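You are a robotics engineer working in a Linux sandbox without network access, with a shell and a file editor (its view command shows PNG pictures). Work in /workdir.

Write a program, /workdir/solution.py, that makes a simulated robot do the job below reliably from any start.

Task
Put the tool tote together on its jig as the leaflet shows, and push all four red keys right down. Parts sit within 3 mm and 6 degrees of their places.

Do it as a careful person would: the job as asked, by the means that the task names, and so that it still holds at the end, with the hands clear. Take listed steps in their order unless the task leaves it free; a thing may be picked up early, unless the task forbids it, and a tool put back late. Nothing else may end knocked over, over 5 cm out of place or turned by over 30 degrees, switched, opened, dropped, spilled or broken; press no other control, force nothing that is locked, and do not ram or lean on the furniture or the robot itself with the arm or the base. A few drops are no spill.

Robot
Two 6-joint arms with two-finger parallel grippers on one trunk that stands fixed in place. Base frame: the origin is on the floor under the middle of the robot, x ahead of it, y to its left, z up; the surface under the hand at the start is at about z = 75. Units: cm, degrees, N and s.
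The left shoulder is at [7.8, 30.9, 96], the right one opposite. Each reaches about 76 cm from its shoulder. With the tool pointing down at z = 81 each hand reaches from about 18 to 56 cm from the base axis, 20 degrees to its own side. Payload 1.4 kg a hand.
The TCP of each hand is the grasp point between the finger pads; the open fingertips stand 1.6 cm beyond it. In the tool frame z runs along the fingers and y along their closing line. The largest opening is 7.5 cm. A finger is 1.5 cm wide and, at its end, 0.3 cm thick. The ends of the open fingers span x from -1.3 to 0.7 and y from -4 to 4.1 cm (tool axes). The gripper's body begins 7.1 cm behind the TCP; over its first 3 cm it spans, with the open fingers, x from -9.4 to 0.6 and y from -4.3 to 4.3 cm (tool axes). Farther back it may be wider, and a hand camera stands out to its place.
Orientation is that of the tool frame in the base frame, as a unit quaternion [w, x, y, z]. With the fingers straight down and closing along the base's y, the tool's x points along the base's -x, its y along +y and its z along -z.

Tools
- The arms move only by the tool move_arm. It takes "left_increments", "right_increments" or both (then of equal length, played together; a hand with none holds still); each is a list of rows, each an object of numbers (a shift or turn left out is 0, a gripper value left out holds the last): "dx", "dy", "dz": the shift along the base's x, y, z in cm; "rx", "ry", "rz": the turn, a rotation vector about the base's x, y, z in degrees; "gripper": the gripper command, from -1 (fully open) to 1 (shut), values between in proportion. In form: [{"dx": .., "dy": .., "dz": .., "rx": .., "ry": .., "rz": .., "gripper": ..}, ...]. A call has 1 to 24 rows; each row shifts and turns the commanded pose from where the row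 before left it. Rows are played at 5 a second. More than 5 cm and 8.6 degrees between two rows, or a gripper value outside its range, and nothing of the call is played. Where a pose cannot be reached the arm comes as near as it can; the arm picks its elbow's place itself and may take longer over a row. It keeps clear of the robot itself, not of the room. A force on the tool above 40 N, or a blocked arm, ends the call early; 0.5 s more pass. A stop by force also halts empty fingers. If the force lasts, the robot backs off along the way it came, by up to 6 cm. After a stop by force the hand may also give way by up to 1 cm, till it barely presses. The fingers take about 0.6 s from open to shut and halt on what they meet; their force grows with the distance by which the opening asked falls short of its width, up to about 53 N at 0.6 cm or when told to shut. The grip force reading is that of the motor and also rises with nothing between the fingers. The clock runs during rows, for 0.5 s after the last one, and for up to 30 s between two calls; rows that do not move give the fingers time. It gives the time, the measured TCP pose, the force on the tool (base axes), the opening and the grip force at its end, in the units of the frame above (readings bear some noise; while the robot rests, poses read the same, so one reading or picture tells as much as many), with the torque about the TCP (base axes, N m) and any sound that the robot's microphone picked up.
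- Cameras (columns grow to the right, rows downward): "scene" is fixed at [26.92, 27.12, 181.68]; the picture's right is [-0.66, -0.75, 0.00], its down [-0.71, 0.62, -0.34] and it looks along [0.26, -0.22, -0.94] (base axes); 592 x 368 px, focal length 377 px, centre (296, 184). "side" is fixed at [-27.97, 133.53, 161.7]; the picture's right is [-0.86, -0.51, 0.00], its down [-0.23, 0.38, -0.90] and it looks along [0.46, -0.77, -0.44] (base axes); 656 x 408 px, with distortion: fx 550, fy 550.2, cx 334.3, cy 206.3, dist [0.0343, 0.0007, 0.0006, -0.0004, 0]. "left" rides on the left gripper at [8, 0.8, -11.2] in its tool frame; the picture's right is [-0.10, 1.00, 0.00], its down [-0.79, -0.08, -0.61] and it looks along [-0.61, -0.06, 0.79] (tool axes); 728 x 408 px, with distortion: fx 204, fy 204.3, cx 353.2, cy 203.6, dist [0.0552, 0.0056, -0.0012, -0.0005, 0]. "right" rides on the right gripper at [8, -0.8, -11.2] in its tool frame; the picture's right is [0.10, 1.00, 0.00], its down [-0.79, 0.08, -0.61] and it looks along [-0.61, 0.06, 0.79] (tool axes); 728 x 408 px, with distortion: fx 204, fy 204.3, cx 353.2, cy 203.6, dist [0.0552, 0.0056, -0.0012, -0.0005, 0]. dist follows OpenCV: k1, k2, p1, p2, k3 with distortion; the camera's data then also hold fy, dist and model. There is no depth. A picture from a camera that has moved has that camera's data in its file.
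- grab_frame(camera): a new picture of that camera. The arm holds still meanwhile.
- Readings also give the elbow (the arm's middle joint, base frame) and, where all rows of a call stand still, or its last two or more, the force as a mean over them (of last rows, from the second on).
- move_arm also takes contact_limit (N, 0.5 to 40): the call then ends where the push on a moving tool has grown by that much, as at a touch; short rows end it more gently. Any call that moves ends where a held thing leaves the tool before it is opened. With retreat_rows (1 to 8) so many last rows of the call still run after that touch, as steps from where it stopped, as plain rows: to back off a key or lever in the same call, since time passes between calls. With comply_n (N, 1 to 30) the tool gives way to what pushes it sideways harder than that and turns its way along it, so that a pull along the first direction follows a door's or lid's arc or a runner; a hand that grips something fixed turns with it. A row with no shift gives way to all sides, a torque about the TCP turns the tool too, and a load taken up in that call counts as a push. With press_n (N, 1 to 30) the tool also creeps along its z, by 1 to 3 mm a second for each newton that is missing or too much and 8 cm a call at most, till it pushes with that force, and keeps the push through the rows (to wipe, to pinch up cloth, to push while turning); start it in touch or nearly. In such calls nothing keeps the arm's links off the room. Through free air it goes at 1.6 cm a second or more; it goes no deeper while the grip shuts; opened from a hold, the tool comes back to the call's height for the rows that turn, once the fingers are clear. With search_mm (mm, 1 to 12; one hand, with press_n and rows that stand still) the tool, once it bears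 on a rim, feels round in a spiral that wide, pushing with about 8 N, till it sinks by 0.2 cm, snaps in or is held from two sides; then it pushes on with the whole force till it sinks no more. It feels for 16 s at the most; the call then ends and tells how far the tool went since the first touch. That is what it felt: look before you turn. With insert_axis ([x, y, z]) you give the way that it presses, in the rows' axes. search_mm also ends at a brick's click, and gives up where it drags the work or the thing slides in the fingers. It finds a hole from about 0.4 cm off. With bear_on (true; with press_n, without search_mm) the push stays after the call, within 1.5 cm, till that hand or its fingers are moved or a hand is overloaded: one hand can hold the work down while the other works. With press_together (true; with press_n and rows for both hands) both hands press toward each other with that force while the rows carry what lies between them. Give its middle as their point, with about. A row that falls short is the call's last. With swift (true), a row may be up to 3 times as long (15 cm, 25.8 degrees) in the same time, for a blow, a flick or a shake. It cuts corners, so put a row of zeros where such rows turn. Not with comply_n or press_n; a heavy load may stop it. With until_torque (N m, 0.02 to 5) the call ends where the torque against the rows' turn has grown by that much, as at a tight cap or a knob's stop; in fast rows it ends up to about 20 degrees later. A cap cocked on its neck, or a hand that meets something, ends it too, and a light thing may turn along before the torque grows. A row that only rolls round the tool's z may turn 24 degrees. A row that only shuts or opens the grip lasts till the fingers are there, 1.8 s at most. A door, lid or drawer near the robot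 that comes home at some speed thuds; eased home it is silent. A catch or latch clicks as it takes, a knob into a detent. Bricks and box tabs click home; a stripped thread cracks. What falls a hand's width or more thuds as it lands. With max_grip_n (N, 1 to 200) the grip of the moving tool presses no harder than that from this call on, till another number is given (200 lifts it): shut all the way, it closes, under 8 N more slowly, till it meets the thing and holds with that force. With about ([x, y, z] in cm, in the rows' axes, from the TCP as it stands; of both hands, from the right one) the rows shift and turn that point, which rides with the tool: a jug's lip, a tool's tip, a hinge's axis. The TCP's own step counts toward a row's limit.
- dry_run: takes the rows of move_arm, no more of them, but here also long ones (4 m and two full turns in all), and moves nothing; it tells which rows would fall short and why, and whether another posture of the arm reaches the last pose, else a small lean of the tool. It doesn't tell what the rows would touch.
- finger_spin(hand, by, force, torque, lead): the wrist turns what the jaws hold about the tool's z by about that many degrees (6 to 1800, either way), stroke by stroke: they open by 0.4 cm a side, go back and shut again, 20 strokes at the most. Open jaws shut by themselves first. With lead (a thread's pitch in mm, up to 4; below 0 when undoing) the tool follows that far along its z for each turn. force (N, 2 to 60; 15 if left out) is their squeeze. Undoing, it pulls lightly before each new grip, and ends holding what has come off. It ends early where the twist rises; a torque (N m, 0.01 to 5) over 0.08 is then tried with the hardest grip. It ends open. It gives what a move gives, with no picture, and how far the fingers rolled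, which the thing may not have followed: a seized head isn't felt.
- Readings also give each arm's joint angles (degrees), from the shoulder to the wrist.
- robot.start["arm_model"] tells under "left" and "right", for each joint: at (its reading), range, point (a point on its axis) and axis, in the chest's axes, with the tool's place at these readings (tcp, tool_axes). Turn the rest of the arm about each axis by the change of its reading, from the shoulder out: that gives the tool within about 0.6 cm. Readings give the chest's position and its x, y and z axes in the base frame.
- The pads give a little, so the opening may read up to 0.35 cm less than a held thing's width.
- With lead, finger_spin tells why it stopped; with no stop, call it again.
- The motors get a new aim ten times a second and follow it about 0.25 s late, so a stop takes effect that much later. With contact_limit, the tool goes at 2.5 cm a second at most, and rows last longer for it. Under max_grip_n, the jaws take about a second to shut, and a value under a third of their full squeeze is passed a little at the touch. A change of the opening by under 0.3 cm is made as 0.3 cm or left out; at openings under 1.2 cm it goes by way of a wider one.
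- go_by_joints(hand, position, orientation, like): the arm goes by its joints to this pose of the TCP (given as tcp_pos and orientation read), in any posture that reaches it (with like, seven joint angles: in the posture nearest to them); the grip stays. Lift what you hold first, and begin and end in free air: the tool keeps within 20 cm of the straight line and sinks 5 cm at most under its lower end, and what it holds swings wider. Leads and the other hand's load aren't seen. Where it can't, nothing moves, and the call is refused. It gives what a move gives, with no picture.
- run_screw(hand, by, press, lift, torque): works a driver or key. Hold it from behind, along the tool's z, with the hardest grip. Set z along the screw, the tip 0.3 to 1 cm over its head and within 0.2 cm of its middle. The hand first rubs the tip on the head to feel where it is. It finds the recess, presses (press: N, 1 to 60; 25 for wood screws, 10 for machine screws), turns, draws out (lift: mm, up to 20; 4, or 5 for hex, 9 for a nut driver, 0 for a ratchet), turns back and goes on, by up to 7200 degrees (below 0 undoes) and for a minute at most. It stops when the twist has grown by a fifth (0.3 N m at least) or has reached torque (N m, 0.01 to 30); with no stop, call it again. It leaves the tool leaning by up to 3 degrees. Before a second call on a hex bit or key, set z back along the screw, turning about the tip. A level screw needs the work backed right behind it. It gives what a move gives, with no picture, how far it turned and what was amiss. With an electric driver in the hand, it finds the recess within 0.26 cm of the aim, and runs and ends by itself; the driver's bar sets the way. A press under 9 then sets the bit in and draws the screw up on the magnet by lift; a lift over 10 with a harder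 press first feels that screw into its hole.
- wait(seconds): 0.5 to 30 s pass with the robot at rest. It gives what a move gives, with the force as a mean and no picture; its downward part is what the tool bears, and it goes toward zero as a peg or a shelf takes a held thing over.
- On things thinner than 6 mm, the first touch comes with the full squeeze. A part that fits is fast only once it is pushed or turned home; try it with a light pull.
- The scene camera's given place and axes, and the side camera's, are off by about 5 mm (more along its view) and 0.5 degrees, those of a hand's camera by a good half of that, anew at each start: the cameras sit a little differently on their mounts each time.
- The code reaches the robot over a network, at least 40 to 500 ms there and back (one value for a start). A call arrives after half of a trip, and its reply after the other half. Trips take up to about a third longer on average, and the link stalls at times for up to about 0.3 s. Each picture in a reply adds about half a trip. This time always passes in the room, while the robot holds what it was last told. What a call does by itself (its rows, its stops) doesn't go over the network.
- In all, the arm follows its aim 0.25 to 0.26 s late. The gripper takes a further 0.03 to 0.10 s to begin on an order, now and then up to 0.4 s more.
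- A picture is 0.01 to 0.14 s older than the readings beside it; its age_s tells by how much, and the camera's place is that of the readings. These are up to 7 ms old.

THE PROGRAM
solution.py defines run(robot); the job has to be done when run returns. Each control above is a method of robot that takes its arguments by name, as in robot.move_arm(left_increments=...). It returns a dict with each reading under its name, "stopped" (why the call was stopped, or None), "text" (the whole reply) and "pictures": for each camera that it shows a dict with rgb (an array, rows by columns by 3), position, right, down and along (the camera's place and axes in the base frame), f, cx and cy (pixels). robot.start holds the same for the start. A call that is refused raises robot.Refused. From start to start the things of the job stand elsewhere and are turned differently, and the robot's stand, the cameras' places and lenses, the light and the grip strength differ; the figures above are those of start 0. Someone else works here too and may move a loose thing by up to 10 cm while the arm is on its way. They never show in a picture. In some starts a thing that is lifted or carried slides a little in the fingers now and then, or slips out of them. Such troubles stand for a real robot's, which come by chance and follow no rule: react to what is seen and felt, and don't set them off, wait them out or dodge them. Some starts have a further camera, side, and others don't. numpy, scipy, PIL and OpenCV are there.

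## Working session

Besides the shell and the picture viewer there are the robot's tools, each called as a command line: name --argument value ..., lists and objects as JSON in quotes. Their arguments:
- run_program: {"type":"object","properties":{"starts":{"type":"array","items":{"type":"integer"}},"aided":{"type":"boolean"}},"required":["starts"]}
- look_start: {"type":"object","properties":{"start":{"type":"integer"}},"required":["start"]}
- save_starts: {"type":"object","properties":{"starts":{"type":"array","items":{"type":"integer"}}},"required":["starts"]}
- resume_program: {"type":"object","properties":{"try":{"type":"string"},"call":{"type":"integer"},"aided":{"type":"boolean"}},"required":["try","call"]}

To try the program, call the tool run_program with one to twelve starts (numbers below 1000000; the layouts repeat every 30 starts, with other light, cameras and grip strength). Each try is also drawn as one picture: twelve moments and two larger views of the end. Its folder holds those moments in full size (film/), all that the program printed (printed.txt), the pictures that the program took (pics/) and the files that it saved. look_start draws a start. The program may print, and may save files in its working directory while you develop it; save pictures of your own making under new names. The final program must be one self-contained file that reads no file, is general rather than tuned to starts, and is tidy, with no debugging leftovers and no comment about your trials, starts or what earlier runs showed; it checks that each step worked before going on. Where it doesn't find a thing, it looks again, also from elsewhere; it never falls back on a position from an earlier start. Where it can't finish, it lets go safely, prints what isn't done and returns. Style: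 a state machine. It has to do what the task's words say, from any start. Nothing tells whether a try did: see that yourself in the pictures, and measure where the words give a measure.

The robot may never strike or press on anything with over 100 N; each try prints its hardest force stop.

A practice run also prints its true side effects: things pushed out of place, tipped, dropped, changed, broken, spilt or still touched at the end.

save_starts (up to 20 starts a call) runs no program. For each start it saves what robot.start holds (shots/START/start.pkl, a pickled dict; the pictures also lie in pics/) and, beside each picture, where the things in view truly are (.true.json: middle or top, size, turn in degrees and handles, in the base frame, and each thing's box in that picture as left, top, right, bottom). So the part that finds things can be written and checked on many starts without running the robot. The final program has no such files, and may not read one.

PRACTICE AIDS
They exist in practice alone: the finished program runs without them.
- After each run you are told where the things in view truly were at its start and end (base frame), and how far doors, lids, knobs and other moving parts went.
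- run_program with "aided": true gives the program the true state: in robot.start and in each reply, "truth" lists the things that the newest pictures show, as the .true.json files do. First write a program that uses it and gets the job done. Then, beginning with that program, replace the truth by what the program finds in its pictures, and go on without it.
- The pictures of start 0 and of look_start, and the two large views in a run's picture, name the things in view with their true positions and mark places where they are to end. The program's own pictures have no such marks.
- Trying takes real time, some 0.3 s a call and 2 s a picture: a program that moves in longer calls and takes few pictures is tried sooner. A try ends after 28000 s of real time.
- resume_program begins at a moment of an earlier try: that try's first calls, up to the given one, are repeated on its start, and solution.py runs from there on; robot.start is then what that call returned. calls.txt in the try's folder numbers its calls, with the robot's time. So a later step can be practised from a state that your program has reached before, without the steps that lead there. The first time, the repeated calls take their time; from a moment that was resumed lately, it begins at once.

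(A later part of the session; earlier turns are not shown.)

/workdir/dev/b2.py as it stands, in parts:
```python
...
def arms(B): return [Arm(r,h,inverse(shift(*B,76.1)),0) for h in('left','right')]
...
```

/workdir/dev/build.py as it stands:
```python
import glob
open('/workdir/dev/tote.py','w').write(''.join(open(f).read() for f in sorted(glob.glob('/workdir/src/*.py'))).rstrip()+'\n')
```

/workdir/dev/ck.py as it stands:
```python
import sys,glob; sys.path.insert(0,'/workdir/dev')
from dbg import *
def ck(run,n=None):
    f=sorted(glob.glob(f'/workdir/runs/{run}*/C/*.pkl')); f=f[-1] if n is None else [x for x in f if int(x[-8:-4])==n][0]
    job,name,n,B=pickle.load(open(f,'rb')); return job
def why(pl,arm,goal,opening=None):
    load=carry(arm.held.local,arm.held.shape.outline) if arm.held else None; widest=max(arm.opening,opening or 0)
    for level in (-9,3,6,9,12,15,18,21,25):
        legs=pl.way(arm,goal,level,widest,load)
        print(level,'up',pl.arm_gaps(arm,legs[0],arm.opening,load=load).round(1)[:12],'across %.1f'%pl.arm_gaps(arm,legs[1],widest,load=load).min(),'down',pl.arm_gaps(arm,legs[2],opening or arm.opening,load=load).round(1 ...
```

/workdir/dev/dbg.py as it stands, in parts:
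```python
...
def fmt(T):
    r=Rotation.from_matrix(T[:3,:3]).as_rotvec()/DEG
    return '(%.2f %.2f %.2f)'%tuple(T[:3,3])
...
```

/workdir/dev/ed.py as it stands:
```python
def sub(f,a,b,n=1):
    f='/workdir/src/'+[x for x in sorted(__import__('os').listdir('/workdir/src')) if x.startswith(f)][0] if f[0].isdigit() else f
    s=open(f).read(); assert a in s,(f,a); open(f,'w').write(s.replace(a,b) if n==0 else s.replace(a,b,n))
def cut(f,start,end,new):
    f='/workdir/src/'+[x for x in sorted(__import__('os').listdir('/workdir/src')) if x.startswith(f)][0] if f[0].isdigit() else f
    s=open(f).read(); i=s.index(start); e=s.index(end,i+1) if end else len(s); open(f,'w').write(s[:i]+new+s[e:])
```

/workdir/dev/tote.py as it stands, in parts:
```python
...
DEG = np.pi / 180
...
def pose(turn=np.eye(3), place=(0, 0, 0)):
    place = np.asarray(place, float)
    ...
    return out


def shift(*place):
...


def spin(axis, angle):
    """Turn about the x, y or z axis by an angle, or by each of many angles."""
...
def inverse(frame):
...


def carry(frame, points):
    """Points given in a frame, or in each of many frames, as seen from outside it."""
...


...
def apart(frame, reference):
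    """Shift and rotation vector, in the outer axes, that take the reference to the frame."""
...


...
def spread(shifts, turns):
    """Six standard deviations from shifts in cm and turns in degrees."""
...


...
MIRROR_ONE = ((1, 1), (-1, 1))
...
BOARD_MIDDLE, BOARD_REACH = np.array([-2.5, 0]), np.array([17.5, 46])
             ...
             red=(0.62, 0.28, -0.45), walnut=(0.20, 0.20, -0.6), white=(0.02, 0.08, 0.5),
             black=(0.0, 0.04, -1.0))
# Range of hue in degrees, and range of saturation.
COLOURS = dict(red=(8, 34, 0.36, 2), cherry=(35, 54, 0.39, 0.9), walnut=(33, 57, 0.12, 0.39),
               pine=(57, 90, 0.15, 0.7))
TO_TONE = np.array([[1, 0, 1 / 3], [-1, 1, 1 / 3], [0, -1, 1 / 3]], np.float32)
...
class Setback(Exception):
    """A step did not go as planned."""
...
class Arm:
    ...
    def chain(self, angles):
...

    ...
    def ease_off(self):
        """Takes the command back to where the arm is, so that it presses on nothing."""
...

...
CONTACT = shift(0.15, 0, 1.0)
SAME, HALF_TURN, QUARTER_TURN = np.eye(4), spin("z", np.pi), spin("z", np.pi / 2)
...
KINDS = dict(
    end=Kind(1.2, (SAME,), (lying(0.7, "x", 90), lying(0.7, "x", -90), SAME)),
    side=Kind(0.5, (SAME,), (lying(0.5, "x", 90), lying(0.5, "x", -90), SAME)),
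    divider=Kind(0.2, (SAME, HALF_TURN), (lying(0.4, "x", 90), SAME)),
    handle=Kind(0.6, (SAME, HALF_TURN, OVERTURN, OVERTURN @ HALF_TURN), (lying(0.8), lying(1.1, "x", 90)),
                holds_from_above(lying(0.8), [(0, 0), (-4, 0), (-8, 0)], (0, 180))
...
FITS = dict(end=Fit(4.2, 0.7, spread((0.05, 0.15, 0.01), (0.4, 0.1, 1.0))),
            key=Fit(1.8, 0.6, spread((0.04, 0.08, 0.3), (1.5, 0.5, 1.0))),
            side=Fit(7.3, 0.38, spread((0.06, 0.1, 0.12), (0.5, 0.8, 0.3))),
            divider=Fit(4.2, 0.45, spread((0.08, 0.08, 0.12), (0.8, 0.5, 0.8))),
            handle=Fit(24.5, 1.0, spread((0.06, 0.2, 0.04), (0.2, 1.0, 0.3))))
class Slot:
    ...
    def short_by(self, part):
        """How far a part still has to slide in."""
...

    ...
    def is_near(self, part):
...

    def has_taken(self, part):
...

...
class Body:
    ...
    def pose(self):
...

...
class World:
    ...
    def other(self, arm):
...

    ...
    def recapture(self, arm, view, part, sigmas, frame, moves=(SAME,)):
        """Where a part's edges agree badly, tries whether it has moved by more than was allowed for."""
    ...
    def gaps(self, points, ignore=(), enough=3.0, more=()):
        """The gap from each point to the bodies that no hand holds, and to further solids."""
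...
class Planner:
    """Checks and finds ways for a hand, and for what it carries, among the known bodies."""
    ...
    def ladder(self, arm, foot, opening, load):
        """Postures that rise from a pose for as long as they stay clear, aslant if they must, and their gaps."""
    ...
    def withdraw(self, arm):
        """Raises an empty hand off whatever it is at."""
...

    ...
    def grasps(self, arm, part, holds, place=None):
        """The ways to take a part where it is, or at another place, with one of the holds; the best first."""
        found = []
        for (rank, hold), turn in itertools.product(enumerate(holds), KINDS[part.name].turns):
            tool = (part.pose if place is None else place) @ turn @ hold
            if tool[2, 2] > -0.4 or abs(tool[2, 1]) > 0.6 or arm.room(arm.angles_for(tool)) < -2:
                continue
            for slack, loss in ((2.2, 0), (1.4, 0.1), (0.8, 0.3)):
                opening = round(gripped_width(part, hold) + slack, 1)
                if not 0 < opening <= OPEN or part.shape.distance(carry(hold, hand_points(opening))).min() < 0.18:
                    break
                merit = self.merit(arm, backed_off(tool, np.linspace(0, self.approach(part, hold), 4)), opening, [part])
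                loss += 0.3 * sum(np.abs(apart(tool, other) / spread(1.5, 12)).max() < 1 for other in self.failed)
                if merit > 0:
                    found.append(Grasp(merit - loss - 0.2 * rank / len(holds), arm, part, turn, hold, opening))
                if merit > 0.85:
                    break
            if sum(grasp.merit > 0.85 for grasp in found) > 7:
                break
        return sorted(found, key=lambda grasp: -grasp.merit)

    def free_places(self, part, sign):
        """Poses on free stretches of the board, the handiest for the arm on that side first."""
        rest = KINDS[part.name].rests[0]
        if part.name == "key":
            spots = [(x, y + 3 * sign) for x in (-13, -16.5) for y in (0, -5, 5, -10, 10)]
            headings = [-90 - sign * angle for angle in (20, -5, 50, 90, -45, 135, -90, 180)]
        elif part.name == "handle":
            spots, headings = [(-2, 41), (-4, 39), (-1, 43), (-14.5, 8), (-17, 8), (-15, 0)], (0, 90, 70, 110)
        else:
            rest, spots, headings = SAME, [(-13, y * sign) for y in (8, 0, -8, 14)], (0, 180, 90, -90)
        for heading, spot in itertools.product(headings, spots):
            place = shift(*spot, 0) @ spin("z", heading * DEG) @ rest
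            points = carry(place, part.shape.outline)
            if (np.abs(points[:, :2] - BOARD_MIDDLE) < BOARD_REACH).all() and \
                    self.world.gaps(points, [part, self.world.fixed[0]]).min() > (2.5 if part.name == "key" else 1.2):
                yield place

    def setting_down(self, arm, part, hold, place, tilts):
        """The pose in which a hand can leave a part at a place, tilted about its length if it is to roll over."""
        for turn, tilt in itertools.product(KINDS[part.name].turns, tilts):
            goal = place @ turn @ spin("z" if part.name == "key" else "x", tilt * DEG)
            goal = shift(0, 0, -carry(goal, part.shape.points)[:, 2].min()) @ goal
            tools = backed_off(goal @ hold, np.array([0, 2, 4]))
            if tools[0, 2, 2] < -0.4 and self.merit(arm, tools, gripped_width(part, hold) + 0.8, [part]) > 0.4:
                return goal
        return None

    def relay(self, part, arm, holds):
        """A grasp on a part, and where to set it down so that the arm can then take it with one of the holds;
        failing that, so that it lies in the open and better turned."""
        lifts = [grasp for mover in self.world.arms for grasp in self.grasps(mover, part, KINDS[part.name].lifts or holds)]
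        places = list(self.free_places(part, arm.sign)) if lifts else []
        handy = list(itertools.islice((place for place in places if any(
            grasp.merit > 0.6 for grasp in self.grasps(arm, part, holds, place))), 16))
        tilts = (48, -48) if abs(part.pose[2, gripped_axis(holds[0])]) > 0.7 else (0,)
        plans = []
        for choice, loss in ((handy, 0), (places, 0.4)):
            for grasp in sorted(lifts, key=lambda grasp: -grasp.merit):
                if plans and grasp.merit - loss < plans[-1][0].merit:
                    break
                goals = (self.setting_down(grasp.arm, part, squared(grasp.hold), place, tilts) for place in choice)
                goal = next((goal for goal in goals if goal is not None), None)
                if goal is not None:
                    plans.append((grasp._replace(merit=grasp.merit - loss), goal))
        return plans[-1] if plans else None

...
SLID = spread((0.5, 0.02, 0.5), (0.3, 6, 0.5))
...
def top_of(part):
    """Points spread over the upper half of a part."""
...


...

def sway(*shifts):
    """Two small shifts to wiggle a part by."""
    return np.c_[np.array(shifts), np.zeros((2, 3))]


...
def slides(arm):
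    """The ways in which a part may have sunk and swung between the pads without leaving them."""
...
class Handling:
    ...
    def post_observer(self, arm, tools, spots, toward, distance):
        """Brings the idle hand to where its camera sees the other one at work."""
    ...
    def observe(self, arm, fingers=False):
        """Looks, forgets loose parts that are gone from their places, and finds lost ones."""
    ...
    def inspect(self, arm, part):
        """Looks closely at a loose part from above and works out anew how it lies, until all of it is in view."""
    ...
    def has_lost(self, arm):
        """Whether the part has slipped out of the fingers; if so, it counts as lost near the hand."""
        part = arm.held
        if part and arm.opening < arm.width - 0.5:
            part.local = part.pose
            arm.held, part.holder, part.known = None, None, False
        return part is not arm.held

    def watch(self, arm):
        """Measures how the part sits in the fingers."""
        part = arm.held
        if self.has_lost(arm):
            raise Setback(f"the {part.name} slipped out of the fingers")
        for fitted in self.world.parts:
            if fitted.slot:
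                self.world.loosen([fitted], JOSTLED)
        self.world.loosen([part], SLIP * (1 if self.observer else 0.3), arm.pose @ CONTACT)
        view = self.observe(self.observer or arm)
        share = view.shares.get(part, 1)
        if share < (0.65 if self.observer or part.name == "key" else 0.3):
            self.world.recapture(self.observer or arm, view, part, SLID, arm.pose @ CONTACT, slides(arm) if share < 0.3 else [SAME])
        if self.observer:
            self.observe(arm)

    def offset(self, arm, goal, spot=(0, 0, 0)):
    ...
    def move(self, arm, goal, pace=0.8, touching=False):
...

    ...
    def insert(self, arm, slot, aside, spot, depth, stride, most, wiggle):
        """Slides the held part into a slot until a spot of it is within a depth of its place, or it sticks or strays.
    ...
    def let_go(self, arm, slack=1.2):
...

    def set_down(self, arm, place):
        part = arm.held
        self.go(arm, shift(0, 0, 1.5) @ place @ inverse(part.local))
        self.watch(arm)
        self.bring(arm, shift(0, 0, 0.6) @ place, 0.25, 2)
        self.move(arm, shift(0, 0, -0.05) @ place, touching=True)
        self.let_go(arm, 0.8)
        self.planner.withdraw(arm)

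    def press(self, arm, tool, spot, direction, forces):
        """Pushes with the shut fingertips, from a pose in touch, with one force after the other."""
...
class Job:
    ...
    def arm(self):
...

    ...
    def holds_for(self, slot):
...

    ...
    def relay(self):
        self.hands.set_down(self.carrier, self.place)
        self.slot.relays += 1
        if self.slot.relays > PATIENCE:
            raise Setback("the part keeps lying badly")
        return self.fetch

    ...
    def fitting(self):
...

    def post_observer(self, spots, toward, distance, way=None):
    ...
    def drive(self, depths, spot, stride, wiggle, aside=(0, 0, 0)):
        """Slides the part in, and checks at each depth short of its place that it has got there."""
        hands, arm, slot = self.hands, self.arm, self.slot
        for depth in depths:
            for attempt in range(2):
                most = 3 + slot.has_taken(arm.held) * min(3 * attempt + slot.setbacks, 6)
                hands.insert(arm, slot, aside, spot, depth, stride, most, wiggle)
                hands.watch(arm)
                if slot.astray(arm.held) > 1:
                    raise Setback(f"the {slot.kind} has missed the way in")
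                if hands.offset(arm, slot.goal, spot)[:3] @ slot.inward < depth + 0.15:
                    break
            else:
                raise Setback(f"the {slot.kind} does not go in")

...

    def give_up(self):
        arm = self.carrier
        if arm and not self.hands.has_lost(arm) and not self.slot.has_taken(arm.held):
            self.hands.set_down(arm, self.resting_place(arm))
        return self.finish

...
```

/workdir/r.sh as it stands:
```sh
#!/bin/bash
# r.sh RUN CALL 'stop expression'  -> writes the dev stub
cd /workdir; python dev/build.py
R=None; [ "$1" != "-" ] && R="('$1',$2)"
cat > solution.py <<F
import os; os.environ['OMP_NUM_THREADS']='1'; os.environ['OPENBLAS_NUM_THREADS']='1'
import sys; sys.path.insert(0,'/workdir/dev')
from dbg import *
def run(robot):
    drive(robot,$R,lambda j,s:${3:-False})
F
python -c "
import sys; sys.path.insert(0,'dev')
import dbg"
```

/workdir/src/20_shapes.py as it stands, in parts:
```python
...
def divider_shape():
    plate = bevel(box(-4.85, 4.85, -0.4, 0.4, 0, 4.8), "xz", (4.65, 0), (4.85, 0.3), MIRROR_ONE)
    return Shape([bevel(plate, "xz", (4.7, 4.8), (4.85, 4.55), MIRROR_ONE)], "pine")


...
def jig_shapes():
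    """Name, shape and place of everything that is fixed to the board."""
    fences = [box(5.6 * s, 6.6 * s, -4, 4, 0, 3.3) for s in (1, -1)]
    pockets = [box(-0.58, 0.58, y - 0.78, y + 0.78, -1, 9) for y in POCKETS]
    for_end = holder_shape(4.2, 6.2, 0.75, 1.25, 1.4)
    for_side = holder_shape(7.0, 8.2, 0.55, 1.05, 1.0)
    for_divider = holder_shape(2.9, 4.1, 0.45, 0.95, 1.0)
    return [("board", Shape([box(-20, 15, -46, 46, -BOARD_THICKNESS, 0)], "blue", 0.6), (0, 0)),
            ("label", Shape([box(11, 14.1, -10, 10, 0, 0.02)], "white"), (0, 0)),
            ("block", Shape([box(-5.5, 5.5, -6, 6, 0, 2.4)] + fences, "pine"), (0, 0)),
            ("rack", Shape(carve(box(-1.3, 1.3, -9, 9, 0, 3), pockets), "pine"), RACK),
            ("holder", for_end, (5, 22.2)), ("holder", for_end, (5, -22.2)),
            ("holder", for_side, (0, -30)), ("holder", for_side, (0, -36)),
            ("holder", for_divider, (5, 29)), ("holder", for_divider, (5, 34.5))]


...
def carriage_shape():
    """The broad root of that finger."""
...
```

```bash
cd /workdir && cat > /tmp/e.py <<'E'
import sys; sys.path.insert(0,'/workdir/dev')
from ed import *
sub('30','''             black=(0.0, 0.04, -1.0))''','''             beech=(0.19, 0.36, -0.15), black=(0.0, 0.04, -1.0))''')
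sub('30','''               pine=(57, 90, 0.15, 0.7))''','''               pine=(57, 90, 0.15, 0.38), beech=(54, 72, 0.33, 0.7))''')
sub('20','''(4.85, 4.55), MIRROR_ONE)], "pine")''','''(4.85, 4.55), MIRROR_ONE)], "beech")''')
sub('20','''+ fences, "pine")''','''+ fences, "beech")''')
cut('60','    def free_places(','    def setting_down(','''    def free_places(self, part, sign):
        """Poses on free stretches of the board, the handiest for the arm on that side first."""
        rest = KINDS[part.name].rests[0]
        if part.name == "key":
            spots = [(x, y + 3 * sign) for x in (-13, -16.5) for y in (0, -5, 5, -10, 10)]
            headings = [-90 - sign * angle for angle in (20, -5, 50, 90, -45, 135, -90, 180)]
        elif part.name == "handle":
            spots, headings = [(-2, 41), (-4, 39), (-1, 43), (-14.5, 8), (-17, 8), (-15, 0)], (0, 90, 70, 110)
        else:
            spots = itertools.product((-12, -6, 0, 6), sign * np.arange(-9, 43, 3))
            spots = sorted((spot for spot in spots if spot[0] < -10 or abs(spot[1]) > 19),
                           key=lambda spot: np.linalg.norm(spot - part.pose[:2, 3]))
            rest, headings = SAME, sorted((0, 180, 90, -90), key=lambda angle: -spin("z", angle * DEG)[:3, 0] @ part.pose[:3, 0])
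        for heading, spot in itertools.product(headings, spots):
            place = shift(*spot, 0) @ spin("z", heading * DEG) @ rest
            points = carry(place, part.shape.outline)
            if (np.abs(points[:, :2] - BOARD_MIDDLE) < BOARD_REACH).all() and \\
                    self.world.gaps(points, [part, self.world.fixed[0]]).min() > (2.5 if part.name == "key" else 1.0):
                yield place

    def handy_places(self, part, arm, holds):
        """The free places at which the arm could take a part with one of the holds."""
        return list(itertools.islice((place for place in self.free_places(part, arm.sign) if any(
            grasp.merit > 0.6 for grasp in self.grasps(arm, part, holds, place))), 16))

''')
sub('60','''        places = list(self.free_places(part, arm.sign)) if lifts else []
        handy = list(itertools.islice((place for place in places if any(
            grasp.merit > 0.6 for grasp in self.grasps(arm, part, holds, place))), 16))
''','''        if not lifts:
            return None
        handy, places = self.handy_places(part, arm, holds), list(self.free_places(part, arm.sign))
''')
sub('60','''                loss += 0.3 * sum(np.abs(apart(tool, other) / spread(1.5, 12)).max() < 1 for other in self.failed)''','''                loss += 0.3 * sum(np.abs(apart(tool, other) / spread(2, 20)).max() < 1 for other in self.failed)''')
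sub('70','''        self.let_go(arm, 0.8)
        self.planner.withdraw(arm)
''','''        self.let_go(arm, 0.8)
        self.planner.withdraw(arm)
        return part
''')
sub('70','''        if share < (0.65 if self.observer or part.name == "key" else 0.3):
            self.world.recapture(self.observer or arm, view, part, SLID, arm.pose @ CONTACT, slides(arm) if share < 0.3 else [SAME])
        if self.observer:
            self.observe(arm)
''','''        if share < (0.65 if self.observer or part.name == "key" else 0.3 * (part.name == "end")):
            self.world.recapture(self.observer or arm, view, part, SLID, arm.pose @ CONTACT, slides(arm) if share < 0.3 else [SAME])
        if self.observer:
            self.observe(arm)
        if np.abs(apart(inverse(part.local) @ CONTACT, inverse(before) @ CONTACT) / spread(1.5, 15)).max() > 1:
            raise Setback(f"the {part.name} has slid in the fingers")
''')
sub('70','''        part = arm.held
        if self.has_lost(arm):
            raise Setback(f"the {part.name} slipped''','''        part, before = arm.held, arm.held.local
        if self.has_lost(arm):
            raise Setback(f"the {part.name} slipped''')
sub('80','''        self.hands.set_down(self.carrier, self.place)
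        self.slot.relays += 1
''','''        part = self.hands.set_down(self.carrier, self.place)
        self.slot.relays += 1
        self.hands.inspect(self.arm, part)
        self.inspected = part
''')
cut('80','        hands.watch(arm)\n        if self.place is not None:','    def give_up(','''        arm.ease_off()
        if hands.observer is None and not slot.has_taken(arm.held):
            hands.post_observer(arm, arm.pose[None], top_of(arm.held), broadside(arm.held, self.world.other(arm)), 22)
        hands.watch(arm)
        if self.place is None and slot.has_taken(arm.held):
            return self.fitting()
        if self.place is None and slot.setbacks % 4 < 3 and self.holds_well(arm):
            return self.fitting() if slot.is_near(arm.held) else self.carry_over
        if slot.is_near(arm.held):
            hands.move(arm, shift(min(slot.short_by(arm.held) - FITS[slot.kind].entry - 2, 0) * slot.inward) @ arm.held.pose)
        self.place = self.resting_place(arm)
        return self.relay

    def holds_well(self, arm):
        """Whether the part still sits in the fingers about as it was taken."""
        pads = inverse(arm.held.local) @ CONTACT
        return any(np.abs(apart(pads, hold @ CONTACT) / spread(1.8, 15)).max() < 1 for hold in self.slot.holds)

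    def resting_place(self, arm):
        part, planner = arm.held, self.planner
        handy = planner.handy_places(part, self.arm, self.holds_for(self.slot)) if part.name == self.slot.kind else []
        goals = (planner.setting_down(arm, part, inverse(part.local), place, (0, 48, -48)[:3 if KINDS[part.name].lifts else 1])
                 for place in itertools.chain(handy, planner.free_places(part, arm.sign)))
        goal = next((goal for goal in goals if goal is not None), None)
        if goal is None:
            raise Setback(f"no place to put the {part.name} down")
        return goal

''')
sub('70','''def sway(''','''def broadside(part, arm):
    """The way from a part to where an arm's camera would see one of its gripped faces, from the front and above."""
    face = part.holder.pose[:3, 1]
    return face * np.sign(face @ (arm.pose - part.pose)[:3, 3]) + 0.6 * (Z - X)


def sway(''')
E
python /tmp/e.py && python dev/build.py && cat > dev/g7.py <<'E'
import sys; sys.path.insert(0,'dev')
from ck import *
for run,n in (('030_start10',381),('030_start10',523),('030_start5',95),('030_start10',39),('030_start10',463)):
    j=ck(run,n); fr=Planner(j.world); j.planner=j.hands.planner=fr; j.world.carriage=carriage_shape(); t=time.time()
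    print(run,n,j.slot.label,end=' ')
    try: g=j.resting_place(j.carrier); print(fmt(g),g[:3,0],j.holds_well(j.carrier),'%.1fs'%(time.time()-t))
    except Setback as e: print(e)
j=ck('030_start10',873); j.planner=Planner(j.world); j.world.carriage=carriage_shape(); a=j.world.arms[1]
r,g=j.planner.ladder(a,a.pose,a.opening,np.zeros((0,3))); print(len(r),g[:8])
E
OMP_NUM_THREADS=1 python dev/g7.py
```

```text
030_start10 381 far side (-12.00 -18.00 0.00) [ 0. -1.  0.] True 0.3s
030_start10 523 right divider (-12.00 6.00 0.00) [1. 0. 0.] True 0.5s
030_start5 95 right end (0.00 -27.00 0.00) [-1.  0.  0.] True 0.2s
030_start10 39 left end (-12.00 12.00 0.00) [1. 0. 0.] True 0.3s
030_start10 463 near side (-12.00 -18.00 0.00) [0. 1. 0.] True 0.3s
33 [0.35 0.35 0.35 1.   1.59 2.18 2.78 3.  ]
```

```bash
cd /workdir && ./r.sh - - && wc -l src/*.py && ls runs | tail -20
```

```text
   202 src/10_geometry.py
   122 src/20_shapes.py
   163 src/30_view.py
   247 src/40_arm.py
   169 src/45_leaflet.py
   279 src/50_world.py
   127 src/55_finder.py
   278 src/60_plan.py
   253 src/70_skills.py
   376 src/80_job.py
  2216 total
022_start2
022_start25
022_start3
023_start1
024_start1
024_start2
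024_start25
024_start3
025_start1
026_start1
027_start1
028_start1
029_start1
030_start10
030_start13
030_start21
030_start28
030_start5
030_start7
031_start7
```

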